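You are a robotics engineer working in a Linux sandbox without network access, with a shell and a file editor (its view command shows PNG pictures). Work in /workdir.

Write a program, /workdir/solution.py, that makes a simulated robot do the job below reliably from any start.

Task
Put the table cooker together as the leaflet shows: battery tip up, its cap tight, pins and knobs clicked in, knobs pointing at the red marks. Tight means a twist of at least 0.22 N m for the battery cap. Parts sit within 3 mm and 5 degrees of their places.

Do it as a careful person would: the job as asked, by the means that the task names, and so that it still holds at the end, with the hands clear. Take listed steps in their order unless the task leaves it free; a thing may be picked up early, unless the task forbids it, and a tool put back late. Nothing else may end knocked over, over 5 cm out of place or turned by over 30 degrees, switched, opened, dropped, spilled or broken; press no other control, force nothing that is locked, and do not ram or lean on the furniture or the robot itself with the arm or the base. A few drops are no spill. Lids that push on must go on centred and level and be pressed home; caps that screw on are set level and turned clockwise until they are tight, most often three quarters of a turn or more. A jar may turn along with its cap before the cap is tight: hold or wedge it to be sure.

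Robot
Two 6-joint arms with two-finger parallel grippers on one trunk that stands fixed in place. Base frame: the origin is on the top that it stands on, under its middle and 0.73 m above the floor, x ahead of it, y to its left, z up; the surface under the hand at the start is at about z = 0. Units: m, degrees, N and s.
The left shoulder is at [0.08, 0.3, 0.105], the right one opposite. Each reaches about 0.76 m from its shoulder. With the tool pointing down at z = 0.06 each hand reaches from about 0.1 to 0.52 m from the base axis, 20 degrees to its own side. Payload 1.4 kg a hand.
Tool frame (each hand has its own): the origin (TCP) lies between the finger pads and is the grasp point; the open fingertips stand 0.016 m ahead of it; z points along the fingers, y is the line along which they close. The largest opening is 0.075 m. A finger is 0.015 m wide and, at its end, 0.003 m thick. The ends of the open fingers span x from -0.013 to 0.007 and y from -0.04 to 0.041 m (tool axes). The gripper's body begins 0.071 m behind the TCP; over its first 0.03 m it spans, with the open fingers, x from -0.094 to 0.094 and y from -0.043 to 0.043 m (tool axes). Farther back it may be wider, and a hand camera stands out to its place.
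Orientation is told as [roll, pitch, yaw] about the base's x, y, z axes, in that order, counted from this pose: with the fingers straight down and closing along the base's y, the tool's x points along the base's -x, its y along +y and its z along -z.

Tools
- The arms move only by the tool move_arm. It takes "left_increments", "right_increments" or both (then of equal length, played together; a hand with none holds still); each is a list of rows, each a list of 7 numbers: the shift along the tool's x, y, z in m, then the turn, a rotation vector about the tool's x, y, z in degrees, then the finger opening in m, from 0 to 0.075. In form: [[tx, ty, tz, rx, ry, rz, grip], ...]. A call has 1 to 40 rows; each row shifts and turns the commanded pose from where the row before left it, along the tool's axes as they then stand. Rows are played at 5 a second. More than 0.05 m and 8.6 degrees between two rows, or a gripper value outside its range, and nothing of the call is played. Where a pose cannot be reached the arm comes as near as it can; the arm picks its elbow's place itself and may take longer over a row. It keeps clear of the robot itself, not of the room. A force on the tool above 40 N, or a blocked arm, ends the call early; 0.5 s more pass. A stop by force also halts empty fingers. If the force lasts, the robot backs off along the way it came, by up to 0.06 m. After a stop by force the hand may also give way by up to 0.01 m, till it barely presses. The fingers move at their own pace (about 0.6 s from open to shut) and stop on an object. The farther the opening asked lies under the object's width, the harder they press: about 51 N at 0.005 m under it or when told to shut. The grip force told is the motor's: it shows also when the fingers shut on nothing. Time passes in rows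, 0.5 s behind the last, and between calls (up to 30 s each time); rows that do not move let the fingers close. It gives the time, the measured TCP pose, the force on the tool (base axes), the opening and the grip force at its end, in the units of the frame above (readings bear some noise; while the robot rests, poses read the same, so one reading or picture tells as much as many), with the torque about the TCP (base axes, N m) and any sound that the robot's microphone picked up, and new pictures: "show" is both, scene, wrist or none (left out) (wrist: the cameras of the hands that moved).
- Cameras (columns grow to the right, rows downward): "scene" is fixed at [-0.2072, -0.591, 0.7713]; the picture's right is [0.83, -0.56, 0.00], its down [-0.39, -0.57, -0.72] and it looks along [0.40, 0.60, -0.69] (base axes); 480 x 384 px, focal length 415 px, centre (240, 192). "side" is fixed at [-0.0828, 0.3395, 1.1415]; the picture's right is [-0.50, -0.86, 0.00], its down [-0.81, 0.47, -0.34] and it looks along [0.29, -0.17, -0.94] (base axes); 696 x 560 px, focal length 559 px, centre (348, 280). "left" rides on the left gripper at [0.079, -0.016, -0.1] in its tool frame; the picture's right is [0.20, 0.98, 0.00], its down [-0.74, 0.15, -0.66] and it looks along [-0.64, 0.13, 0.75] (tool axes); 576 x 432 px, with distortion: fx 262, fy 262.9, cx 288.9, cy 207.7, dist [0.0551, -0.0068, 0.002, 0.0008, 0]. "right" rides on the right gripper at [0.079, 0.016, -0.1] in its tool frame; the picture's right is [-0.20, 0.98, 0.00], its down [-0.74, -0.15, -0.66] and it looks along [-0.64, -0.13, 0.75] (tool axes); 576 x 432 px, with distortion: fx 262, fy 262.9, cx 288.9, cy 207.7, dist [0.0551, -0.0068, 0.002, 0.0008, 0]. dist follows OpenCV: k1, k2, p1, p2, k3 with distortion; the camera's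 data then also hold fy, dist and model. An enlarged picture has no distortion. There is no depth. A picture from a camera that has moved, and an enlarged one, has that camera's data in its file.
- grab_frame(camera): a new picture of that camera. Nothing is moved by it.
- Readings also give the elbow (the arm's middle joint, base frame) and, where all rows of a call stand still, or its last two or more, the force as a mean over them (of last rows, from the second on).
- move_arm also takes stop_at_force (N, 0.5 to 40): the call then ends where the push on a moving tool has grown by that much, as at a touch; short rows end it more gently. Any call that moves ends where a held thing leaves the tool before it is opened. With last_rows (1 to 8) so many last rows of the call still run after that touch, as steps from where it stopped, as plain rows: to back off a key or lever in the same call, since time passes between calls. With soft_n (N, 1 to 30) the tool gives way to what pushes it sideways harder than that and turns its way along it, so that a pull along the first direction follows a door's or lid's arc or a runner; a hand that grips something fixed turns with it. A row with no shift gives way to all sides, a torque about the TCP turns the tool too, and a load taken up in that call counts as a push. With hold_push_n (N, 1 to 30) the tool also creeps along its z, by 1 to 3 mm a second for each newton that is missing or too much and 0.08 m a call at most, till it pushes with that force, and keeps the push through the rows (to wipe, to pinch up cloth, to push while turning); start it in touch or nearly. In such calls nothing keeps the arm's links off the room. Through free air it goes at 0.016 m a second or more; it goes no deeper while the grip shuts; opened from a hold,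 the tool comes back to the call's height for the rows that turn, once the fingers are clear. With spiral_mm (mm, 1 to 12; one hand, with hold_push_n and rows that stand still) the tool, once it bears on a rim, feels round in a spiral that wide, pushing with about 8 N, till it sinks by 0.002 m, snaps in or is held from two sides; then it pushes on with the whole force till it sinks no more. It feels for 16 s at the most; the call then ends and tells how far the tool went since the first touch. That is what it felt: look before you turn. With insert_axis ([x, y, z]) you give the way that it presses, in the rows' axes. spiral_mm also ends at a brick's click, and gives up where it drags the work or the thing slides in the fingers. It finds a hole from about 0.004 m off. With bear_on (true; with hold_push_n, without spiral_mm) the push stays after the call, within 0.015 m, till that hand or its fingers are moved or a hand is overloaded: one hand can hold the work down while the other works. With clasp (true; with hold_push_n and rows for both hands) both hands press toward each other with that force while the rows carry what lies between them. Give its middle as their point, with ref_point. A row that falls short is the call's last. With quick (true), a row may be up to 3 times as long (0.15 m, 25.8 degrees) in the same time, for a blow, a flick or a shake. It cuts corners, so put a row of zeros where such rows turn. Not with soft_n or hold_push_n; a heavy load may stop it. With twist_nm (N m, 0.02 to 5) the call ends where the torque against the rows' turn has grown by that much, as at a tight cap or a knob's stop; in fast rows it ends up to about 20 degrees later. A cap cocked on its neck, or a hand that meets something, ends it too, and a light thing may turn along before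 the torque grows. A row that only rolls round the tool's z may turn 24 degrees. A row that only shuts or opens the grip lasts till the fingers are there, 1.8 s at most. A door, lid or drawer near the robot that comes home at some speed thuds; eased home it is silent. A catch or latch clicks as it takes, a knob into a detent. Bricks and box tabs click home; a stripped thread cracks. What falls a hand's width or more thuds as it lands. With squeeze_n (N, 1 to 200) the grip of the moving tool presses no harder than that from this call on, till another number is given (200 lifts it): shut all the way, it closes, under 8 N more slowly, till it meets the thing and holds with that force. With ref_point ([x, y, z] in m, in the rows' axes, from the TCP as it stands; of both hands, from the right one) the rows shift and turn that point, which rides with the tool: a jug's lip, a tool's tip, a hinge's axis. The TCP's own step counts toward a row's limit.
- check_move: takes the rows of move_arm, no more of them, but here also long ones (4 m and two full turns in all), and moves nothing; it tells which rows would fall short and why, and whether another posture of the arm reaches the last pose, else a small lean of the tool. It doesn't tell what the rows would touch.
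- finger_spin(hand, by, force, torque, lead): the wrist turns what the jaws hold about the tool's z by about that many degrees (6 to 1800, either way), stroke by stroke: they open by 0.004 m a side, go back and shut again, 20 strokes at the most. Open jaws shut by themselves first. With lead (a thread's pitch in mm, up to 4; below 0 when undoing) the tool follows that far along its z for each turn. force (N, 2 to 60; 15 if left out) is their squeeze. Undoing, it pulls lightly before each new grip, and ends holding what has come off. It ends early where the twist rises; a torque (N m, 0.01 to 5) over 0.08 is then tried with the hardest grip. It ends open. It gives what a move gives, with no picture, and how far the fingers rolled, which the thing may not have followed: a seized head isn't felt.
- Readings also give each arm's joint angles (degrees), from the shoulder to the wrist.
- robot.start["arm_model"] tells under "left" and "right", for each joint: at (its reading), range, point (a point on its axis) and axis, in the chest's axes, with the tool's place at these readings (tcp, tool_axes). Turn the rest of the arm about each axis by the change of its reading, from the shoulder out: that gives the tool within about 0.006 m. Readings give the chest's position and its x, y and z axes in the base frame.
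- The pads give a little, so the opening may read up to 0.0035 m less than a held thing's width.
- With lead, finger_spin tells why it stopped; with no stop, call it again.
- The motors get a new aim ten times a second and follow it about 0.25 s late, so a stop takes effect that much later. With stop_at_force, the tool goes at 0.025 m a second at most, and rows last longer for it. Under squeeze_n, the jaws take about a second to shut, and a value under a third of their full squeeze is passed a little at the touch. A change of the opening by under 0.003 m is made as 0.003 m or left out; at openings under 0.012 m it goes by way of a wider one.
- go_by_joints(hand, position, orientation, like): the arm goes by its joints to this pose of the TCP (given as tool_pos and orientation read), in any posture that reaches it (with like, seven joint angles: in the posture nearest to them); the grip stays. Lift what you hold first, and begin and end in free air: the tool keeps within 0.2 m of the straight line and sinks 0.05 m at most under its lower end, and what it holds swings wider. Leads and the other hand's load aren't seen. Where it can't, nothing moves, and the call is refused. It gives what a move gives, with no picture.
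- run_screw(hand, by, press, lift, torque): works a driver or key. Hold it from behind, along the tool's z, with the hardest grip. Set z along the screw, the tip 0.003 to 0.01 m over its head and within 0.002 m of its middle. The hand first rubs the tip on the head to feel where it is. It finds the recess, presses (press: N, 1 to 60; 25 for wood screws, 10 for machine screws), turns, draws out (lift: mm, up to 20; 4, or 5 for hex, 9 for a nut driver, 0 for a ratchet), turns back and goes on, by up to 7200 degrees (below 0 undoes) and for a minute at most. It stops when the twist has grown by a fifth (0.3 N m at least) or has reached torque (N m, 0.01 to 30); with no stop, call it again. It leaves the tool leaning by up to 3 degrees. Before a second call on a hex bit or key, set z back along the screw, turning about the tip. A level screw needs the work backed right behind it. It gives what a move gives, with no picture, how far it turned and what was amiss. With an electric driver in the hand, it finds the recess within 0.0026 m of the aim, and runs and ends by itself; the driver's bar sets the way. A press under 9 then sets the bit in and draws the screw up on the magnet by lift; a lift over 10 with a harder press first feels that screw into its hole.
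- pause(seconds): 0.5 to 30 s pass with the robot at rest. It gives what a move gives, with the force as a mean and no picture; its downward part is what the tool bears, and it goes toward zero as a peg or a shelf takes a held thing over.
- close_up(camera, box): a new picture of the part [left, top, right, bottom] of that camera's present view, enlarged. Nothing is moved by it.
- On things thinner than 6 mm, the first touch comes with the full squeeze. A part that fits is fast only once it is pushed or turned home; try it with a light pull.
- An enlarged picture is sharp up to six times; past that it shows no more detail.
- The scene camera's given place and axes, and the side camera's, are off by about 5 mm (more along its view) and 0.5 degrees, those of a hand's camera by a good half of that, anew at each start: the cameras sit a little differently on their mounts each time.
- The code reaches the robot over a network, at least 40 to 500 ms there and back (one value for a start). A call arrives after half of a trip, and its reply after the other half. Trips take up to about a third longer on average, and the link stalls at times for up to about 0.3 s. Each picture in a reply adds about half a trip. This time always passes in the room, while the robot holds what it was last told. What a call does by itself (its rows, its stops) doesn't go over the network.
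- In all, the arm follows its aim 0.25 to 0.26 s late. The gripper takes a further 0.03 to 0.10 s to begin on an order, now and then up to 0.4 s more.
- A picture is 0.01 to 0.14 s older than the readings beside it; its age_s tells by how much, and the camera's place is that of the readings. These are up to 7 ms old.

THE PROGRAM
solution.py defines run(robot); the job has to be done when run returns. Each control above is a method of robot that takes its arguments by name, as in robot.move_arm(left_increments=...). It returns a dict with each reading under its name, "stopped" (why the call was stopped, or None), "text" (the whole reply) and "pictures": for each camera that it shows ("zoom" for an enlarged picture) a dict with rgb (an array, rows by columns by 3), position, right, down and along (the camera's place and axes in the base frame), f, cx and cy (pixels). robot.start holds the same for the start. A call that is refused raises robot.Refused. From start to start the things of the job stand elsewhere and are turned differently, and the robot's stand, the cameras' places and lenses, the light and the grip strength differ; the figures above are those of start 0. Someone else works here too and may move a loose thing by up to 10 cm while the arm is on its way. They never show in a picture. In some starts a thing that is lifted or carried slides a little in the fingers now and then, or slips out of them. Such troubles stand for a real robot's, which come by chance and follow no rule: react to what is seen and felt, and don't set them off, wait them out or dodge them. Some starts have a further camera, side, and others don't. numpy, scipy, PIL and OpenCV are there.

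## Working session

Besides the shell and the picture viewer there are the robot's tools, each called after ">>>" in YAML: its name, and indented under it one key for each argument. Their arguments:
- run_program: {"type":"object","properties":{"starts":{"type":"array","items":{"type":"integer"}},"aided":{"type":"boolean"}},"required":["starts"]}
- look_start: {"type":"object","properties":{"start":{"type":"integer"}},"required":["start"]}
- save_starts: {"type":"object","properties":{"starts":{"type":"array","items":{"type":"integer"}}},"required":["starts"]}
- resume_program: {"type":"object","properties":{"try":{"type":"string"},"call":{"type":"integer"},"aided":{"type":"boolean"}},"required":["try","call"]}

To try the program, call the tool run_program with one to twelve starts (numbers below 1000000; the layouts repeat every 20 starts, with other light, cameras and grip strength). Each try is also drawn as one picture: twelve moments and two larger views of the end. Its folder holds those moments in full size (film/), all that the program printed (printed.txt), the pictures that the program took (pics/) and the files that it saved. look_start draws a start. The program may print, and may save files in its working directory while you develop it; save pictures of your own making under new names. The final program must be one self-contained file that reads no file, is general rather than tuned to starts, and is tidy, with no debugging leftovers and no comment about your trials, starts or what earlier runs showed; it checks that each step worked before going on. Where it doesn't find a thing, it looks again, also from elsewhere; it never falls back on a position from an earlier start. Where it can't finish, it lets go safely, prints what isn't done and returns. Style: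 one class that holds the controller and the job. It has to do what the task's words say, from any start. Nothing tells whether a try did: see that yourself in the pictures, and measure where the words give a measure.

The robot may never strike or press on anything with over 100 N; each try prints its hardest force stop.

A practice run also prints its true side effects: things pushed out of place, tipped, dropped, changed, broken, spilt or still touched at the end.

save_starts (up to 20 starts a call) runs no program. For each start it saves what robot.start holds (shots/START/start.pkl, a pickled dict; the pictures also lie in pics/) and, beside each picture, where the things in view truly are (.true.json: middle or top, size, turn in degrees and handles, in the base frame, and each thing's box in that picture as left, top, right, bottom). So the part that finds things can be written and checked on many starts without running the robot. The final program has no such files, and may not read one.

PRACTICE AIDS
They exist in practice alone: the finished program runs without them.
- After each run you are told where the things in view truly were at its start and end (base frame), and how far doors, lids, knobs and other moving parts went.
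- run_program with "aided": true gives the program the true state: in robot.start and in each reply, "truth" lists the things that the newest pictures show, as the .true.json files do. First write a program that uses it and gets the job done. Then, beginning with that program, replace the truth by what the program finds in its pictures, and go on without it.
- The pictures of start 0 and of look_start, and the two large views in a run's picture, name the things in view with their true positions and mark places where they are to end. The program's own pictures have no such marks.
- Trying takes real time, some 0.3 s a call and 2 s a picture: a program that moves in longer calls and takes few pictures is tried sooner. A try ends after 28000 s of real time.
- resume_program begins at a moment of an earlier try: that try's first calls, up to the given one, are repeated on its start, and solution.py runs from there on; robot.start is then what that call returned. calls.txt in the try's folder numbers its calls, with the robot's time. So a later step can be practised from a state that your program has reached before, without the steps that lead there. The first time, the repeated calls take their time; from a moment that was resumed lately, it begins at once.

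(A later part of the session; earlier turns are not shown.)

```bash
cd /workdir; for d in runs/018_start*; do echo == $d; grep -E "TRIAL|CAP|ARC|SPIN|CAPLOOK|CHECKMOVE|REALIGN" $d/log.txt | cut -c1-260 | head -60; done
```

```text
== runs/018_start55
   6 CHECKMOVE ['stopped', 'text', 'every row is in reach', 'pictures'] every row is in reach
 141    TRIAL tap 0 0 [0.6 0.5 6.3] [-0.1  0.4  2. ] [-0.3 -0.3 -0.1]  
 146    TRIAL tap 1 0 [-0.2 -0.9  7.5] [ 0.7 -0.4  1.2] [ 0.5 -1.1 -0.2]  
 151    TRIAL tap -1 0 [-0.2 -1.   8.6] [-1.7 -0.   1.5] [-1.6 -0.2  0.3]  
 157    TRIAL tap 0 1 [0.1 1.2 8.3] [-0.6  0.7  2.7] [-0.6 -0.5  0.1]  
 162    TRIAL tap 0 -1 [-0.7 -0.9  8.3] [ 0.3 -0.7  1.4] [-0.4 -1.2 -0. ]  
 166    TRIAL tap 2 0 [2.1 0.  7.6] [ 1.3 -0.9  4.6] [ 1.1 -1.1  4.1]  
 173    TRIAL tap -2 0 [-1.5 -0.3 10.1] [-1.4  0.1  1.8] [-1.8  0.1 -0.1]  
 177    TRIAL tap 0 2 [-0.3  2.4  7.8] [-1.2  0.9  3.7] [-1.3  0.3  0.3]  
 182    TRIAL tap 0 -2 [ 0.8 -1.5  8.9] [-0.7 -3.8  4.3] [-1.8 -2.3  4. ]  
 192    TRIAL own 2.5 1 [2.8 1.3 7.3] [2.7 1.  4.4] [1.9 1.1 3.8] [2.8 0.1 3.1] calls 3 real 31 sim 17
 203    REALIGN [-0.14 -0.06 -1.8   0.04 -0.16  0.04]
 203    TRIAL builtin 2.5 1 [2.9 1.2 9.1] [2.1 1.5 4.5] [2.  1.1 4. ] [1.8 1.7 4.3] F [7.5, 5.4, 8.2] ["right joints allow a turn about the tool's z of: [110.0, -120.0]", 'the right tool went since the first touch: [0.0, -0.0004, 0.0004]'] then F [5.8, 6.1, 8.
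 213    TRIAL own -1 3 [-2.2  3.   6.8] [-1.5  4.   4.4] [-1.4  3.5  3.7] [0.2 3.4 3.2] calls 3 real 24 sim 17
 224    TRIAL builtin -1 3 [-2.1  2.7  7.7] [-1.1  3.9  4.4] [-0.9  3.5  3.6] [-2.7  5.6  2.8] F [-5.9, -9.3, 6.1] ["right joints allow a turn about the tool's z of: [110.0, -130.0]", 'the right tool went since the first touch: [-0.0006, 0.0004, 0.0001]'] then
 234    TRIAL own -2.5 -2 [-1.8 -1.1  6.9] [-2.5 -2.7  4.2] [-2.9 -2.6  3.7] [-2.1 -2.8  3.5] calls 3 real 27 sim 17
 245    TRIAL builtin -2.5 -2 [-2.7 -1.9  6.5] [-2.3 -1.7  4.3] [-2.  -2.1  3.9] [ 2.2 -1.5 -1.1] F [-1.8, 2.9, 10.1] ["right joints allow a turn about the tool's z of: [120.0, -120.0]", 'the right tool went since the first touch: [0.0029, 0.001, -0.0039]'] th
== runs/018_start56
   6 CHECKMOVE ['stopped', 'text', 'every row is in reach', 'pictures'] every row is in reach
 218    TRIAL tap 0 0 [ 0.   0.2 52.6] [ 0.5 -0.3 49. ] [ 0.1 -1.9 40.4]  
 223    TRIAL tap 2 0 [ 1.3 -0.4 54.2] [ 1.6 -0.9 47.6] [-0.1 -0.9 37.6]  
 227    TRIAL tap -2 0 [-2.3 -0.  53.8] [-2.8  1.6 50.4] [-3.4  1.1 50.2]  
 234    TRIAL tap 0 2 [-0.   1.6 53.5] [ 0.1  2.3 50.2] [-0.4  2.3 49.8]  
 238    TRIAL tap 0 -2 [-0.2 -2.1 53.4] [-1.1 -2.3 49.6] [-1.5 -3.7 41.9]  
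 245    TRIAL own 2.5 1 [ 2.5  0.2 55. ] [ 1.4  1.  49.6] [ 1.1  1.7 49.2]  
 256    TRIAL builtin 2.5 1 [ 1.6  0.5 54. ] [ 2.1 -0.1 50.4] [ 1.3  0.8 49.9] [11.8  6.2 49.5] F [-3.3, 2.3, 7.3] ["left joints allow a turn about the tool's z of: [10.0, -230.0]", 'the left tool went since the first touch: [0.0063, 0.0055, 0.0006]'] then F [
 266    TRIAL own -1 3 [-0.9  2.4 53.4] [-0.6  2.9 53.1] [-0.9  3.  52.6] [-1.2  2.7 51.8] calls 3 real 22 sim 18
 273    TRIAL builtin -1 3 [-0.8  2.  53.3] [-1.3  2.6 49.5] [-1.9  2.9 48.9]  
 461    REALIGN [-0.27  0.28 -1.7   0.47 -0.08 -0.32]
== runs/018_start57
   6 CHECKMOVE ['stopped', 'text', 'every row is in reach', 'pictures'] every row is in reach
== runs/018_start58
   6 CHECKMOVE ['stopped', 'text', 'every row is in reach', 'pictures'] every row is in reach
 235    CAP start [ 1.9   0.56  6.47  0.13  1.64 -0.94] T [-0.13, 0.3, 0.15] F [-1.9, 0.0, -2.2] lag [ 0.11 -0.32  0.25 -0.3   0.1  -0.13] open 0.0448
 235    ARC 6 3
 236    CAP 10 [  1.17   0.58   5.93   0.45   2.07 -10.17] T [-0.05, 0.18, 0.14] F [8.2, 2.6, 2.5] lag [ 0.24 -1.21  1.88 -0.57  2.77  1.48] open 0.0448
 238    CAPLOOK 10 [-0.13 -0.29  6.47  0.75  0.23  0.  ] 0.7479067479788121 [388.7 24.0 56.9 yaw -6.6 tilt 0.1]
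 238    ARC 6 5
 245    CAP 20 [-0.45  0.25  2.87  0.32  1.96  5.02] T [-0.12, 0.14, 0.13] F [8.9, 4.4, 3.3] lag [ 0.1  -1.25  1.46 -1.07  2.21  1.09] open 0.0448
 246    CAP 30 [-0.96  0.36  2.89  0.61  2.25 -5.28] T [-0.19, 0.33, 0.13] F [9.7, 5.1, 3.3] lag [ 0.2  -0.93  1.19 -0.37  2.53  0.77] open 0.0448
 248    CAPLOOK 30 [-0.24 -0.31  6.47  0.64  0.27  0.  ] 0.7302271600439941 [388.7 23.9 57.0 yaw -6.6 tilt 0.1]
 248    ARC 7 5
 255    CAP 40 [0.06 0.54 2.4  0.27 2.18 9.68] T [-0.09, 0.15, 0.11] F [9.5, 5.6, 4.1] lag [ 0.02 -1.29  1.39 -1.47  0.8   1.22] open 0.0448
 256    CAP 50 [-2.03  0.26  1.86  0.47  2.05 -0.38] T [-0.32, 0.22, 0.12] F [8.9, 4.0, 4.6] lag [ 0.29 -1.16  1.37 -0.97  2.21  0.84] open 0.0448
 257    CAP 60 [ -1.89   0.86   1.53   0.66   2.07 -10.45] T [-0.29, 0.36, 0.14] F [8.9, 4.5, 2.8] lag [ 0.35 -1.21  1.64 -0.68  2.26  0.84] open 0.0448
 259    CAPLOOK 60 [-0.24 -0.28  6.46  0.54  0.09  0.  ] 0.7481810180332642 [388.8 24.4 56.9 yaw -6.5 tilt 0.1]
 259    ARC 7 6
 266    CAP 70 [-0.75  0.5   4.88  0.07  1.95  8.59] T [-0.35, 0.29, 0.14] F [9.6, 5.1, 4.3] lag [ 0.   -0.89  1.14 -1.59  0.75  0.56] open 0.0448
 267    CAP 80 [-2.5   0.43  4.26  0.32  2.05 -0.92] T [-0.27, 0.24, 0.12] F [8.4, 4.7, 3.6] lag [ 0.38 -1.14  1.57 -1.28  2.36  0.9 ] open 0.0448
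 268    CAP 90 [ -2.82   1.06   3.93   0.7    2.37 -10.96] T [-0.01, 0.36, 0.12] F [8.9, 4.8, 3.6] lag [ 0.46 -0.99  1.42 -0.49  2.64  0.89] open 0.0448
 270    CAPLOOK 90 [-0.24 -0.29  6.01  0.65  0.52  0.  ] 0.734504312550421 [388.6 24.1 56.8 yaw -6.5 tilt 0.2]
 270    ARC 7 6
 276    CAP 100 [-2.73  0.21  1.88  0.19  2.27  9.42] T [-0.11, 0.23, 0.11] F [9.7, 5.5, 3.4] lag [-0.16 -1.33  1.67 -1.9   0.84  1.44] open 0.0451
 277    CAP 110 [-4.75  0.68  1.26  0.49  2.45 -0.89] T [-0.23, 0.3, 0.13] F [9.1, 4.7, 3.1] lag [ 0.21 -1.14  1.32 -0.96  2.48  0.92] open 0.0451
 278    CAP 120 [ -4.92   1.79   0.94   0.82   2.66 -10.99] T [0.14, 0.3, 0.11] F [8.9, 3.6, 1.5] lag [ 0.3  -1.14  1.43 -0.33  2.68  0.86] open 0.0451
 280    CAPLOOK 120 [-0.21 -0.15  5.98  0.48  0.24 -0.  ] 0.7447922118868457 [388.6 24.5 56.9 yaw -6.5 tilt 0.1]
 280    ARC 7 6
 287    CAP 130 [-3.7   0.04  0.07 -0.19  2.53  8.96] T [-0.1, 0.03, 0.12] F [10.6, 5.1, 4.1] lag [-0.03 -1.16  1.85 -2.34  0.8   1.43] open 0.0445
 288    CAP 140 [-4.85  0.52 -0.55  0.23  2.65 -1.28] T [-0.23, 0.17, 0.08] F [8.1, 3.3, 4.0] lag [ 0.42 -0.92  1.49 -1.41  2.36  1.07] open 0.0448
 289    CAP 150 [ -4.95   1.59  -0.77   0.64   2.87 -10.92] T [-0.12, 0.19, 0.15] F [7.6, 2.9, 3.0] lag [ 0.57 -1.09  1.92 -1.05  2.65  1.56] open 0.0448
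 291    CAPLOOK 150 [-0.33 -0.35  5.92  0.78  0.45 -0.  ] 0.7455630900221677 [388.6 24.5 56.9 yaw -6.5 tilt 0.2]
 291    ARC 7 6
 297    CAP 160 [-3.96  0.01 -2.83 -0.49  2.8   8.87] T [-0.11, 0.18, 0.13] F [9.3, 4.5, 4.1] lag [-0.05 -1.3   1.77 -2.36  0.96  0.94] open 0.0445
 298    CAP 170 [-5.5   0.7  -3.45 -0.02  2.94 -1.78] T [-0.37, 0.45, 0.14] F [8.8, 4.0, 5.4] lag [ 0.36 -0.84  1.07 -1.06  2.57  0.07] open 0.0445
 299    CAP 180 [ -5.53   1.91  -3.67   0.4    3.39 -10.91] T [-0.04, 0.32, 0.13] F [8.9, 3.2, 2.6] lag [ 0.6  -1.28  1.85 -0.91  3.11  1.18] open 0.0445
 301    CAPLOOK 180 [-0.4  -0.49  5.06  0.47  0.61  0.  ] 0.7447972329378457 [388.9 24.6 57.0 yaw -6.3 tilt 0.1]
 301    ARC 7 6
 308    CAP 190 [-3.72  0.14 -2.71 -0.58  3.3   9.48] T [-0.08, 0.08, 0.12] F [8.1, 3.8, 4.9] lag [ 0.15 -1.16  2.04 -2.6   1.09  2.07] open 0.0448
 309    CAP 200 [-5.06  0.74 -3.34 -0.09  3.34 -0.67] T [-0.13, 0.1, 0.09] F [7.7, 3.4, 4.6] lag [ 0.6  -0.95  1.75 -1.74  2.71  1.79] open 0.0448
 310    CAP 210 [ -5.06   1.82  -3.48   0.2    3.3  -10.63] T [0.03, 0.12, 0.14] F [7.6, 1.7, 4.6] lag [ 0.66 -1.1   2.28 -1.61  2.76  1.88] open 0.0448
 312    CAPLOOK 210 [-0.26 -0.42  5.29  0.69  0.27  0.  ] 0.7330552211473307 [388.9 24.8 57.0 yaw -6.4 tilt 0.2]
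 312    ARC 7 6
 318    CAP 220 [-3.99  0.38 -2.91 -0.92  3.26  9.12] T [-0.17, 0.22, 0.18] F [9.1, 4.1, 4.6] lag [ 0.13 -1.06  1.87 -2.53  1.19  1.42] open 0.0448
 319    CAP 230 [-5.52  0.8  -3.35 -0.45  3.33 -0.71] T [-0.21, 0.29, 0.22] F [8.3, 3.0, 4.0] lag [ 0.55 -1.02  1.99 -1.97  2.86  1.41] open 0.0448
 320    CAP 240 [ -5.55   2.06  -3.57   0.06   3.71 -10.95] T [-0.15, 0.39, 0.17] F [8.6, 2.6, 3.8] lag [ 0.69 -0.84  1.75 -0.99  3.18  1.23] open 0.0448
 322    CAPLOOK 240 [-0.39 -0.8   5.22  0.06  0.54 -0.  ] 0.7370854088241346 [389.2 25.1 57.0 yaw -6.3 tilt 0.2]
 324    CAP twist 0 [ -5.62   2.14  -3.97   0.48   3.58 -10.54] T [0.25, -0.42, -0.06] F [-1.2, -1.3, 2.5] lag [0.26 0.72 0.99 0.2  1.74 1.04] open 0.0445
 326    CAP twist 0.3 [ -3.92   3.04  -3.96   0.49   3.58 -10.64] T [0.19, -0.34, 0.05] F [-0.7, -1.3, 4.1] lag [0.21 0.75 0.89 0.2  2.12 2.02] open 0.0445
 328    CAP twist 0.5 [ -3.22   3.31  -4.25   0.49   3.48 -10.84] T [0.33, -0.59, 0.02] F [-4.5, -3.0, 1.4] lag [-0.13  0.91  0.62  0.4   2.15  2.77] open 0.0445
 330    CAP twist 0.5 [ -3.18   3.4   -4.25   0.49   3.48 -10.84] T [0.28, -0.44, 0.08] F [-5.6, -3.1, 1.0] lag [-0.17  0.86  0.73  0.31  2.26  2.93] open 0.0445
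 332    CAP twist 0.7 [ -3.01   3.43  -4.26   0.4    3.39 -11.  ] T [0.39, -0.72, 0.05] F [-8.4, -3.6, 0.1] lag [-0.34  0.87  0.76  0.23  2.33  3.8 ] open 0.0445
 334    CAP twist 0.9 [ -2.79   3.53  -4.36   0.24   3.3  -11.43] T [0.34, -0.87, 0.11] F [-3.6, -1.6, 2.3] lag [-0.49  0.91  0.67  0.31  2.48  4.57] open 0.0445
 336    CAP twist 1.2 [ -2.36   3.62  -4.56  -0.02   3.23 -11.92] T [0.53, -1.14, 0.21] F [-6.2, -2.0, 1.8] lag [-0.67  0.87  0.72  0.24  2.74  6.13] open 0.0445
 338    CAP twist 1.5 [ -2.2    3.71  -4.66  -0.19   3.24 -12.15] T [0.58, -1.3, 0.21] F [-9.4, -4.4, -0.5] lag [-0.87  0.82  0.78  0.25  3.07  6.92] open 0.0445
 340    CAP twist 2 [ -1.89   3.83  -4.66  -0.19   3.15 -12.35] T [0.62, -1.21, 0.32] F [-5.5, -1.6, 2.6] lag [-1.26  0.95  0.64  0.4   3.3   6.71] open 0.0445
 342    CAP twist 2.5 [ -1.68   4.04  -4.66  -0.27   3.15 -12.51] T [0.54, -1.03, 0.29] F [-6.8, -0.7, 1.5] lag [-1.58  0.84  0.76  0.32  3.84  6.56] open 0.0445
 346    CAPLOOK end [-0.17 -0.29  5.31  0.77  0.25  0.  ] 0.7667950589612555 [390.4 23.8 57.0 yaw -6.6 tilt 0.2]
 382    CAP start [ 0.85  0.96  4.42 -0.23 -0.37  0.05] T [0.01, 0.05, -0.04] F [-3.7, 2.3, -4.8] lag [ 0.1  -1.06 -0.77  0.2   0.68 -0.02] open 0.0451
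 382    ARC 8 1
 383    CAP 10 [ 1.55  1.88  3.52 -0.13 -0.66 -9.36] T [-0.23, -0.23, 0.07] F [-9.2, 6.8, -2.5] lag [ 0.06  1.34 -1.4   0.94 -0.55  1.32] open 0.0451
 384    CAP 20 [  0.74   1.77   3.48  -0.42  -0.42 -19.06] T [0.05, -0.18, 0.08] F [-9.6, 6.1, -4.2] lag [-0.2   1.54 -1.52  0.88 -0.64  1.65] open 0.0451
 385    CAP 30 [  0.65   1.5    3.42  -0.51  -0.1  -29.35] T [0.04, 0.0, 0.1] F [-7.8, 5.1, -3.4] lag [-0.29  1.32 -1.17  0.58 -0.82  1.25] open 0.0451
== runs/018_start59
   6 CHECKMOVE ['stopped', 'text', 'every row is in reach', 'pictures'] every row is in reach
 109  REALIGN [ 0.12 -1.21  2.42 -1.49  0.02  0.2 ]
 328    CAP start [-0.95 -0.86  6.07  0.21  0.58 -0.05] T [0.08, -0.02, 0.04] F [0.3, -1.5, -0.8] lag [ 0.1  -0.29 -0.12 -0.15 -0.02  0.14] open 0.0445
 328    ARC 5 2 [ 39.96  37.29  69.65  71.72 -21.17  99.4 ]
 329    SPIN ['clock: 806.5', 'fingers rolled: 2.0', 'strokes: 2', 'stopped: the grip shut on nothing'] [342.7 52.0 106.9 yaw 98.4 tilt 159.5] 0.0 [-0.01, 0.0, 0.0] [0.1, -0.3, 0.1]
 329    CAP 60 [ 12.16  -2.34  26.71  -8.23   0.45 -18.08] T [-0.01, 0.0, 0.0] F [0.1, -0.3, 0.1] lag [  1.52   1.85   1.22  -5.99   0.7  -17.5 ] open 0.0
 331    CAPLOOK 60 [-0.33 -0.35  5.88  0.05 -0.07 -0.  ] 0.7490943556635195 [333.7 66.1 57.8 yaw -0.1 tilt 0.2]
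 332    SPIN ['clock: 809.4', 'fingers rolled: 0.0', 'strokes: 0', 'stopped: the jaws are shut, and hold nothing'] [342.7 52.0 106.9 yaw 98.4 tilt 159.5] 0.0 [-0.02, -0.03, 0.04] [1.5, -0.9, -0.3]
 332    CAP 120 [ 12.16  -2.34  26.71  -8.23   0.45 -18.08] T [-0.02, -0.03, 0.04] F [1.5, -0.9, -0.3] lag [  1.52   1.85   1.22  -5.99   0.7  -17.5 ] open 0.0
 334    CAPLOOK 120 [-0.51 -0.64  5.47  0.58  0.27  0.  ] 0.7472417004929981 [333.9 66.6 58.3 yaw 0.1 tilt 0.3]
 335    SPIN ['clock: 812.4', 'fingers rolled: 0.0', 'strokes: 0', 'stopped: the jaws are shut, and hold nothing'] [342.7 52.0 106.9 yaw 98.4 tilt 159.5] 0.0 [0.03, -0.01, -0.01] [0.3, -0.9, -0.8]
 335    CAP 360 [ 12.16  -2.34  26.71  -8.23   0.45 -18.08] T [0.03, -0.01, -0.01] F [0.3, -0.9, -0.8] lag [  1.52   1.85   1.22  -5.99   0.7  -17.5 ] open 0.0
 337    CAPLOOK 360 [-0.44 -0.48  5.68  0.05  0.22  0.  ] 0.7536654540976769 [333.8 66.3 58.0 yaw -0.1 tilt 0.2]
 338    SPIN ['clock: 815.4', 'fingers rolled: 0.0', 'strokes: 0', 'stopped: the jaws are shut, and hold nothing'] [342.7 52.0 106.9 yaw 98.4 tilt 159.5] 0.0 [0.02, -0.01, 0.0] [1.1, 0.3, -0.3]
 338    CAP 360 [ 12.16  -2.34  26.71  -8.23   0.45 -18.08] T [0.02, -0.01, 0.0] F [1.1, 0.3, -0.3] lag [  1.52   1.85   1.22  -5.99   0.7  -17.5 ] open 0.0
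 340    CAPLOOK 360 [-0.43 -0.42  5.9   0.48 -0.11  0.  ] 0.7496368736918253 [333.9 66.4 58.0 yaw 0.0 tilt 0.2]
 341    SPIN ['clock: 818.4', 'fingers rolled: 0.0', 'strokes: 0', 'stopped: the jaws are shut, and hold nothing'] [342.7 52.0 106.9 yaw 98.4 tilt 159.5] 0.0 [0.0, -0.02, 0.0] [0.1, 0.1, 0.5]
 341    CAP 60 [ 12.16  -2.34  26.71  -8.23   0.45 -18.08] T [0.0, -0.02, 0.0] F [0.1, 0.1, 0.5] lag [  1.52   1.85   1.22  -5.99   0.7  -17.5 ] open 0.0
 343    CAPLOOK 60 [-0.43 -0.27  5.75  0.16  0.41  0.  ] 0.7389479356495723 [333.8 66.1 57.9 yaw -0.2 tilt 0.3]
 378    CAP start [ 0.1  -1.09  6.74 -0.16 -0.3  -0.08] T [0.0, 0.04, 0.01] F [1.7, -1.8, -0.1] lag [ 0.06 -0.28 -0.1  -0.04 -0.07  0.03] open 0.0447
 378    ARC 44 24 [-39.55  20.56  88.39  62.42   6.44  18.27]
 379    SPIN ['clock: 903.8', 'fingers rolled: 60.0', 'strokes: 1'] [333.1 65.2 84.8 yaw 59.8 tilt 170.2] 0.0683 [-0.03, 0.12, 0.07] [6.5, -4.9, 2.3]
 379    CAP 60 [  2.58  -1.02   5.45   9.11  -0.25 -58.45] T [-0.03, 0.12, 0.07] F [6.5, -4.9, 2.3] lag [  4.8    5.75  -8.92   2.28   0.16 -54.43] open 0.0683
 381    CAPLOOK 60 [-0.14 -0.59  6.99 -0.24 -0.26  0.  ] 0.7637795230194419 [334.6 64.3 57.7 yaw -0.5 tilt 0.3]
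 382    SPIN ['clock: 974.6', 'fingers rolled: 3.0', 'strokes: 3'] [333.2 63.3 80.0 yaw 15.8 tilt 170.2] 0.0748 [0.14, 0.17, 0.05] [1.5, -0.4, 4.2]
 382    CAP 120 [   6.03   -1.17    0.93   18.01    0.52 -102.32] T [0.14, 0.17, 0.05] F [1.5, -0.4, 4.2] lag [  5.09  12.49 -19.72   6.9    1.64 -98.84] open 0.0748
 384    CAPLOOK 120 [-0.13 -0.11  7.97 -0.06 -1.53 -0.  ] 0.7569639248144211 [332.9 63.9 56.2 yaw -0.5 tilt 0.6]
 385    SPIN ['clock: 1039.2', 'fingers rolled: 3.0', 'strokes: 3'] [332.2 63.9 78.7 yaw 15.5 tilt 171.9] 0.0749 [0.1, 0.13, 0.04] [2.5, -1.2, 4.6]
 385    CAP 360 [   4.42   -1.54   -0.4    16.84    2.3  -102.88] T [0.1, 0.13, 0.04] F [2.5, -1.2, 4.6] lag [  5.65  11.35 -18.45   5.19   2.72 -98.73] open 0.0749
 387    CAPLOOK 360 [-0.32 -0.31  7.43  0.34 -1.07 -0.  ] 0.7651161226071044 [333.1 64.4 56.5 yaw -0.4 tilt 0.4]
 388    SPIN ['clock: 1109.0', 'fingers rolled: 3.0', 'strokes: 3'] [331.5 67.1 83.4 yaw 15.2 tilt 173.0] 0.075 [0.08, 0.05, 0.07] [2.0, -1.1, 2.8]
 388    CAP 360 [   0.84   -0.34    4.28   16.26    3.73 -103.24] T [0.08, 0.05, 0.07] F [2.0, -1.1, 2.8] lag [  5.79  11.33 -17.26   3.04   3.65 -98.9 ] open 0.075
 390    CAPLOOK 360 [-0.31 -0.3   7.59  0.01 -1.22 -0.  ] 0.7553504544141568 [333.1 64.4 56.3 yaw -0.4 tilt 0.5]
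 391    SPIN ['clock: 1165.6', 'fingers rolled: 3.0', 'strokes: 3', 'stopped: the arm has no room for the strokes'] [329.4 66.4 76.9 yaw 14.5 tilt 174.6] 0.0455 [0.0, 0.06, 0.0] [0.0, 0.2, -0.3]
 391    CAP 60 [  -0.2    -2.52   -2.31   14.88    4.87 -104.14] T [0.0, 0.06, 0.0] F [0.0, 0.2, -0.3] lag [  6.33  10.01 -16.98   2.51   4.11 -99.1 ] open 0.0455
 393    CAPLOOK 60 [-0.38 -0.45  6.97  0.3  -1.44  0.  ] 0.7288687961273788 [333.0 64.6 57.2 yaw -0.3 tilt 0.6]
 427    CAP start [ 0.11  0.07  6.48 -0.01 -0.11 -0.15] T [0.03, -0.26, 0.01] F [-3.5, 1.9, -5.8] lag [ 0.03 -1.04 -0.84  0.78 -0.09 -0.04] open 0.0448
 427    ARC 44 24 [-40.25  25.07  82.37  68.41   5.03  18.03]
 428    SPIN ['clock: 1248.8', 'fingers rolled: 60.0', 'strokes: 1'] [334.7 66.1 91.8 yaw 59.6 tilt 173.9] 0.0684 [0.04, 0.1, 0.08] [5.3, -4.1, 1.3]
 428    CAP 60 [  2.04   1.69  12.5    5.26  -1.23 -59.25] T [0.04, 0.1, 0.08] F [5.3, -4.1, 1.3] lag [  4.2    6.31  -9.84   2.8   -0.39 -55.23] open 0.0684
 430    CAPLOOK 60 [-0.31 -0.64  6.54 -0.37 -0.18 -0.  ] 0.7567301139178115 [333.9 63.2 57.7 yaw -0.7 tilt 0.2]
 431    SPIN ['clock: 1319.1', 'fingers rolled: 3.0', 'strokes: 3'] [334.2 63.6 77.0 yaw 15.7 tilt 174.3] 0.0748 [0.09, 0.13, 0.08] [0.3, 0.0, 4.0]
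 431    CAP 120 [   5.13    0.47   -2.1    10.31   -0.46 -103.2 ] T [0.09, 0.13, 0.08] F [0.3, 0.0, 4.0] lag [  4.55  12.51 -21.98   8.79   0.91 -99.11] open 0.0748
 433    CAPLOOK 120 [-0.65 -0.34  6.33  0.13 -0.73  0.  ] 0.7703146021023922 [332.1 62.7 57.0 yaw -0.6 tilt 0.4]
 434    SPIN ['clock: 1389.7', 'fingers rolled: 3.0', 'strokes: 3'] [332.9 66.5 79.2 yaw 15.3 tilt 176.7] 0.075 [0.04, 0.08, 0.03] [0.0, 0.3, 2.9]
 434    CAP 360 [   1.11    0.9    -0.06    8.37    1.5  -103.73] T [0.04, 0.08, 0.03] F [0.0, 0.3, 2.9] lag [  4.77  11.33 -19.82   5.58   1.83 -99.3 ] open 0.075
 436    CAPLOOK 360 [-0.62 -0.28  6.4   0.15 -0.89 -0.  ] 0.7802654119110127 [332.3 63.0 57.0 yaw -0.6 tilt 0.4]
 437    SPIN ['clock: 1420.7', 'fingers rolled: 3.0', 'strokes: 3', 'stopped: the arm has no room for the strokes'] [330.1 65.7 74.6 yaw 15.1 tilt 178.6] 0.045 [0.18, 0.18, 0.05] [4.6, -3.6, 3.4]
 437    CAP 360 [  -0.27   -2.1    -4.7     6.36    2.49 -104.09] T [0.18, 0.18, 0.05] F [4.6, -3.6, 3.4] lag [  5.26   9.76 -18.7    4.06   1.94 -99.08] open 0.045
 439    CAPLOOK 360 [-0.06  0.06  6.95  0.08 -1.63 -0.  ] 0.7726086380224004 [332.5 62.8 57.6 yaw -0.6 tilt 0.5]
 440    SPIN ['clock: 1482.4', 'fingers rolled: 3.0', 'strokes: 3'] [331.5 64.6 78.0 yaw 14.9 tilt 178.2] 0.075 [0.09, 0.09, 0.05] [1.6, -0.5, 3.0]
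 440    CAP 60 [   1.59   -1.09   -1.26    7.33    3.13 -104.26] T [0.09, 0.09, 0.05] F [1.6, -0.5, 3.0] lag [  5.62   9.99 -18.38   4.07   2.79 -98.93] open 0.075
    s=j.sight_seat(arm,j.cooker.T@j.parts[14].seat,'cap');v=j.zoom(arm,'cap',s,.015);f=j.match(v,'cap',[s@shift(z=.005)],.01,j.scenery(arm)[-2:-1] if arm.part else j.scenery(arm)[-1:],spread((2,2,5),3));j.log('CAPLOOK',tag,offset(s,f.T)*UN,f.score,P(s))
== runs/018_start60
   6 CHECKMOVE ['stopped', 'text', 'every row is in reach', 'pictures'] every row is in reach
 231    CHECKMOVE ['stopped', 'text', 'left hand would fall short', 'pictures'] left hand would fall short: row 40 (row 40: the arm would meet the robot's body; short by 0.017 m and 0.0 degrees; no clear posture reaches the last pose from here; it does with th
```

```bash
cd /workdir/dev; wc -l src/*.py; cat src/9b_handle.py
```

```text
   160 src/1_base.py
   208 src/2_solids.py
   265 src/3_shapes.py
   144 src/4_vision.py
   129 src/5_colour.py
   370 src/6_class.py
   171 src/7_survey.py
   176 src/8_search.py
   149 src/9a_plan.py
   284 src/9b_handle.py
  2056 total

    # ------------------------------------------------------------ measuring at close range

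    def zoom(self, arm, kind, T, margin):
        """An enlarged view of a thing and its surroundings."""
        around = margin * np.vstack([np.eye(3), -np.eye(3)])
        return self.picture(arm, (apply(T, SKINS[kind][:, :3])[:, None] + around).reshape(-1, 3))

    def sight_part(self, arm, part, T, reach):
        """Where a loose part that should be near T is; None if it is not there."""
        doubt = None
        if part.kind == 'pot rest' and T[2, 2] > .99:
            # A standing rest shows only its edge, so its distance is taken from what it stands in.
            T, doubt = self.sight_seat(arm, part.T, part.kind), spread(.4, 2)
        view = self.zoom(arm, part.kind, T, reach)
        found = self.match(view, part.kind, look_alikes(part.kind, T), reach, self.scenery(arm, [part]), doubt)
        return found.T if found.score > RECOGNISED else None

    def sight_load(self, arm):
        """Measure how the part sits in the fingers, where it may have swung or slid."""
        kind, pads = arm.part.kind, shift(z=.012)
        view = self.zoom(arm, kind, self.tool(arm) @ arm.hold, .01)
        tool, hand = self.tool(arm), self.scenery(arm, [arm.part])[-1:]
        doubt = (spread(.4, (3, 6, 1.5), inv(arm.anchor) @ pads)
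                 + spread((0, 0, 1.2), 0, pose((tool @ arm.anchor)[:3, :3].T)))
        found = self.match(view, kind, [tool @ arm.anchor], .008, hand, doubt)
        if found.score < .72:
            swings = [turn(0, a * DEG) @ turn(1, b * DEG) for a in (-8, 0, 8) for b in range(-24, 25, 8)]
            again = self.match(view, kind, tool @ pads @ np.array(swings) @ inv(pads) @ arm.anchor, .015, hand, doubt)
            found = again if again.merit > found.merit + .06 else found
        if found.score < RECOGNISED:
            raise RuntimeError(f'the {kind} is not in the hand as it should be')
        if apart(kind, tool @ arm.anchor, found.T, 2 * MM, 4 * DEG):
            arm.anchor = inv(tool) @ found.T
            found = fit(view, SHAPES[kind], found.T, found.T, doubt, hand, (2, 1.5, 1.3))
        arm.hold = inv(tool) @ found.T

    def sight_seat(self, arm, seat, kind):
        """Where a seat is, as this camera sees the cooker or the rack and what is already on it."""
        def together(things):
            return [s for thing in things for s in moved(SHAPES[thing.kind], inv(base.T) @ thing.T)]

        if kind == 'pot rest' and seat[2, 3] < .03:
            base = self.rack
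            built = hosts = [base] + [part for part in self.things() if part.kind == kind and part.T[2, 2] > .99
                                      and norm((part.T - base.T)[:3, 3]) < 2 * RACK_PITCH]
        else:
            # Pan, guard and rests have play, so the last word goes to what holds the part.
            base = self.cooker
            built = [base] + [part for part in self.parts if part.done]
            hosts = [thing for thing in built
                     if (thing.kind == 'wind guard' if kind == 'pot rest' else thing.kind not in LOOSE)]
        view = self.zoom(arm, kind, seat, max(.075 - np.ptp(SKINS[kind][:, 0]) / 2, .015))
        solids, scenery, frame = together(built), self.scenery(arm, built), inv(base.T) @ seat
        starts = [T for _, T in slide(view, solids, base.T, .07 * view.f[0], scenery, count=2)]
        rough = max((fit(view, solids, T, base.T, spread((5, 5, 2), (.35, .35, 1), frame), scenery, (7, 5, 3, 2, 1.3))
                     for T in starts), key=lambda f: f.score, default=None)
        if not rough or rough.score < .35:
            raise RuntimeError(f'the seat of the {kind} is not to be seen')
        scenery.append((together(without(built, hosts)), rough.T))
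        doubt = spread((1, 1, .4), (.15, .15, .7), frame)
        return fit(view, together(hosts), rough.T, rough.T, doubt, scenery, (4, 3, 2, 1.3, 1)).T @ frame

    # ------------------------------------------------------------ picking up

    def pick(self, move):
        """Take a part as planned; tells whether it is in the hand."""
        arm, part, grasp, rise = move.arm, move.source.part, move.grasp, move.source.rise
        within = inv(part.T) @ move.take
        arm.grip = grasp.opening
        self.travel(arm, inverse(arm.root, raised(move.take @ grasp.T, rise))[0], 4, [move.take @ grasp.T])
        seen = self.sight_part(arm, part, part.T, .022)
        if self.has_moved(part, part.T, seen):
            return False
        self.settle(arm, raised(seen @ within @ grasp.T, .65 * rise), 2 * MM, 2)
        error = self.settle(arm, raised(seen @ within @ grasp.T, 2 * MM), 2.5 * MM, 2)
        earlier, seen = seen, self.sight_part(arm, part, seen, .008)
        if self.has_moved(part, earlier, seen) or norm(error[:3]) > 5 * MM:
            self.withdraw(arm, rise)
            return False
        self.settle(arm, seen @ within @ grasp.T, .8 * MM, 3)
        hold = inv(self.tool(arm)) @ seen @ within
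        self.set_grip(arm, 0)
        if not -4 * MM < self.opening(arm) - grasp.width < 2 * MM:
            self.set_grip(arm, grasp.opening)
            self.withdraw(arm, rise)
            return False
        arm.part, arm.grasp = part, grasp
        arm.hold = arm.anchor = shift(y=-(hold @ grasp.T)[1, 3]) @ hold
        self.withdraw(arm, rise)
        self.sight_load(arm)
        return True

    def has_moved(self, part, expected, seen):
        """Whether a part is gone from where it was expected, which is then noted."""
        if seen is not None and not apart(part.kind, expected, seen, .014, 8 * DEG):
            return False
        part.T = None if seen is None else laid_down(part.kind, seen)
        return True

    def withdraw(self, arm, rise):
        """Lift the held part straight up, or draw the open fingers off it."""
        tool = self.tool(arm)
        self.ease(arm, shift(z=rise) @ tool if arm.part else raised(tool, rise), speed=.04, rows=3)

    # ------------------------------------------------------------ putting down and putting in

    def put(self, move):
        """Bring the held part to its planned place and let go of it there."""
        arm, part = move.arm, move.arm.part
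        for _ in range(3):
            if apart(part.kind, inv(move.grasp.T), arm.hold, 5 * MM, 6 * DEG):
                move = self.plan_held(arm, move.final)
            tool = move.put @ inv(arm.hold)
            self.travel(arm, inverse(arm.root, shift(z=move.target.rise) @ tool)[0], 4, [tool])
            self.sight_load(arm)
            if not apart(part.kind, inv(move.grasp.T), arm.hold, 5 * MM, 6 * DEG):
                break
        if move.target.role == 'stage':
            self.set_down(arm, move.put)
        else:
            self.insert(arm, move.put)
        part.T = move.put
        if part.kind == 'cap' and move.target.role == 'seat':
            self.tighten(arm)
        else:
            self.let_go(arm)
        self.withdraw(arm, move.target.rise)
        if move.target.role == 'seat':
            self.check_seat(arm, part, move.final)

    def height(self, arm, place):
        """How far the held part is above a place."""
        return (self.tool(arm) @ arm.hold - place)[2, 3]

    def lower(self, arm, place, height, **options):
        """Aim the held part at a height above a place; tells how high it stays."""
        self.ease(arm, shift(z=height) @ place @ inv(arm.hold), **options)
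        return self.height(arm, place)

    def set_down(self, arm, place):
        """Lower the held part until the table bears it."""
        self.settle(arm, shift(z=.012) @ place @ inv(arm.hold), 1.5 * MM, 2)
        for height in np.arange(6, -20, -4) * MM:
            if self.lower(arm, place, height, rows=5) > height + 2.5 * MM:
                return

    def relax(self, arm):
        """Take the strain off the hand."""
        self.move(arm, interpolate(arm.aim, arm.reading + arm.sag, .01, 3 * DEG))

    def let_go(self, arm):
        self.relax(arm)
        self.set_grip(arm, arm.grasp.release)
        arm.part = None

    def insert(self, arm, seat):
        """Line the held part up over its seat and ease it home."""
        kind = arm.part.kind
        engage, push = FITS[kind][0] * MM, FITS[kind][1]
        seen, self.snapped = self.sight_seat(arm, seat, kind), False
        self.lower(arm, seen, engage + .018, speed=.05, rows=3)
        for attempt in range(3):
            self.settle(arm, shift(z=engage + 6 * MM) @ seen @ inv(arm.hold), 1.5 * MM, 2)
            self.sight_load(arm)
            seen = self.sight_seat(arm, seat, kind)
            self.settle(arm, shift(z=engage + 3 * MM) @ seen @ inv(arm.hold), .6 * MM)
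            height = self.feed(arm, seen, engage, attempt > 0 or not push)
            if push and height < engage + 1.5 * MM:
                self.press(arm, push)
            if self.snapped or not push and height < 2.5 * MM:
                return
            if abs(height - engage) < 6 * MM:
                self.touch_up(arm, engage - height)
        raise RuntimeError(f'the {kind} does not go in')

    def touch_up(self, arm, rise):
        """Slide the held part's estimate along the line of sight to the height that was felt."""
        ray = (arm.hold - arm.mount)[:3, 3]
        arm.hold = arm.anchor = pose(p=ray * rise / (self.tool(arm)[2, :3] @ ray)) @ arm.hold

    def feed(self, arm, seat, engage, feel):
        """Ease the held part down, feeling round once where it is held up; tells how high it stays."""
        height = self.lower(arm, seat, engage - 2 * MM, speed=.012, rows=7)
        for _ in range(10):
            aim = max(height - (2 * MM if height > engage - 4 * MM else .015), -MM)
            before, height = height, self.lower(arm, seat, aim, speed=.015, rows=7, force=3)
            stalled = before - height < .8 * MM
            if height < 1.2 * MM or stalled and not feel:
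                break
            if stalled:
                height, feel = self.feel_round(arm, seat, height), False
        return height

    def feel_round(self, arm, seat, height):
        """Bear lightly on the rim and go round in a widening spiral until the part sinks."""
        for turns in np.linspace(0, 2, 25) + [[0], [2], [4]]:
            path = (.4 + .85 * turns) * MM * np.array([np.cos(2 * np.pi * turns), np.sin(2 * np.pi * turns)])
            self.sweep(arm, shift(*path, height) @ seat @ inv(arm.hold), 4)
            if self.height(arm, seat) < height - MM:
                break
        return self.height(arm, seat)

    def bear(self, arm, force, torque=0.):
        """Push the held part straight down and twist it clockwise, wherever it is."""
        aim = arm.reading + arm.sag + self.lead(arm, force, torque)
        self.move(arm, np.vstack([interpolate(arm.aim, aim, .008, 2.5 * DEG)[1:], aim]))

    def press(self, arm, push):
        """Push the held part down, harder and harder, until it snaps in."""
        for force in np.arange(8, push + 1, 5):
            if not self.snapped:
                self.bear(arm, force)
        self.relax(arm)

    def turning_arc(self, arm):
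        """The free tool poses clockwise round the held cap, 5 degrees apart, and which of them is the present one."""
        axis = pose(p=(self.tool(arm) @ arm.hold)[:3, 3])
        tools = axis @ turn(2, np.arange(120, -121, -5) * DEG) @ inv(axis) @ self.tool(arm)
        free = self.postures(arm, tools)[1] > 4 * DEG
        free &= self.crowding(arm, tools[:, None], arm.grasp.release, arm.part) < np.inf
        back, ahead = [np.argmin(np.r_[side, False]) for side in (free[23::-1], free[25:])]
        return tools[24 - back:25 + ahead], back

    def tighten(self, arm):
        """Screw the cap down."""
        self.relax(arm)
        for _ in range(2):
            reply = self.call('finger_spin', hand=arm.side, by=720, force=15, torque=.3, lead=2)
            break
        arm.aim, arm.grip, arm.part = arm.reading, self.opening(arm), None

    def check_seat(self, arm, part, final):
        """Measure a part that was put in; it is done if it sits right."""
        seat = self.sight_seat(arm, part.T, part.kind)
        view = self.zoom(arm, part.kind, seat, .012)
        drift = seat @ inv(part.T)
        scenery = [(S, drift @ T) for S, T in self.scenery(arm, [part])[:-1]] + self.scenery(arm)[-1:]
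        doubt = spread((.4, .4, 2) if part.kind == 'pot rest' else 2, 3)
        found = self.match(view, part.kind, [seat], .008, scenery, doubt)
        error = offset(seat, found.T)
        if found.score < RECOGNISED:
            part.T = None
        elif apart(part.kind, seat, found.T, 2.5 * MM, 4 * DEG):
            part.T = nudge(part.T, error)
        else:
            part.T, part.done = nudge(part.T, error * [1, 1, 0, 0, 0, 1] * (part.kind in LOOSE)), final
        return Record(error=error * np.repeat([1e3, 1 / DEG], 3), score=found.score)

    # ------------------------------------------------------------ the job

    def recover(self):
        """After a mishap: note what was lost, get clear, and put down what is still held."""
        for arm in self.arms:
            if arm.part and self.opening(arm) < max(arm.grasp.width - 4 * MM, .8 * MM):
                arm.part.T = arm.part = None
            if not self.parked(arm):
                with suppress(RuntimeError):
                    self.relax(arm)
                    self.withdraw(arm, .03)
            if arm.part:
                self.put(self.plan_held(arm, False))

    def advance(self, part):
        """Take a part one move nearer to its seat."""
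        if part.T is None:
            self.search(np.ones(CELLS.shape[:2]), [part])
        if part.T is None:
            raise RuntimeError(f'the {part.name} is nowhere to be seen')
        move = self.plan(part)
        twin = move.source.part
        if twin.kind == part.kind:
            twin.T, part.T, move.source.part = part.T, twin.T, part
        if self.pick(move):
            self.put(move)

    def fit_part(self, part):
        """Get one part to its seat, trying again where something goes amiss."""
        for _ in range(5):
            try:
                if not part.done:
                    self.advance(part)
            except RuntimeError:
                self.recover()
```

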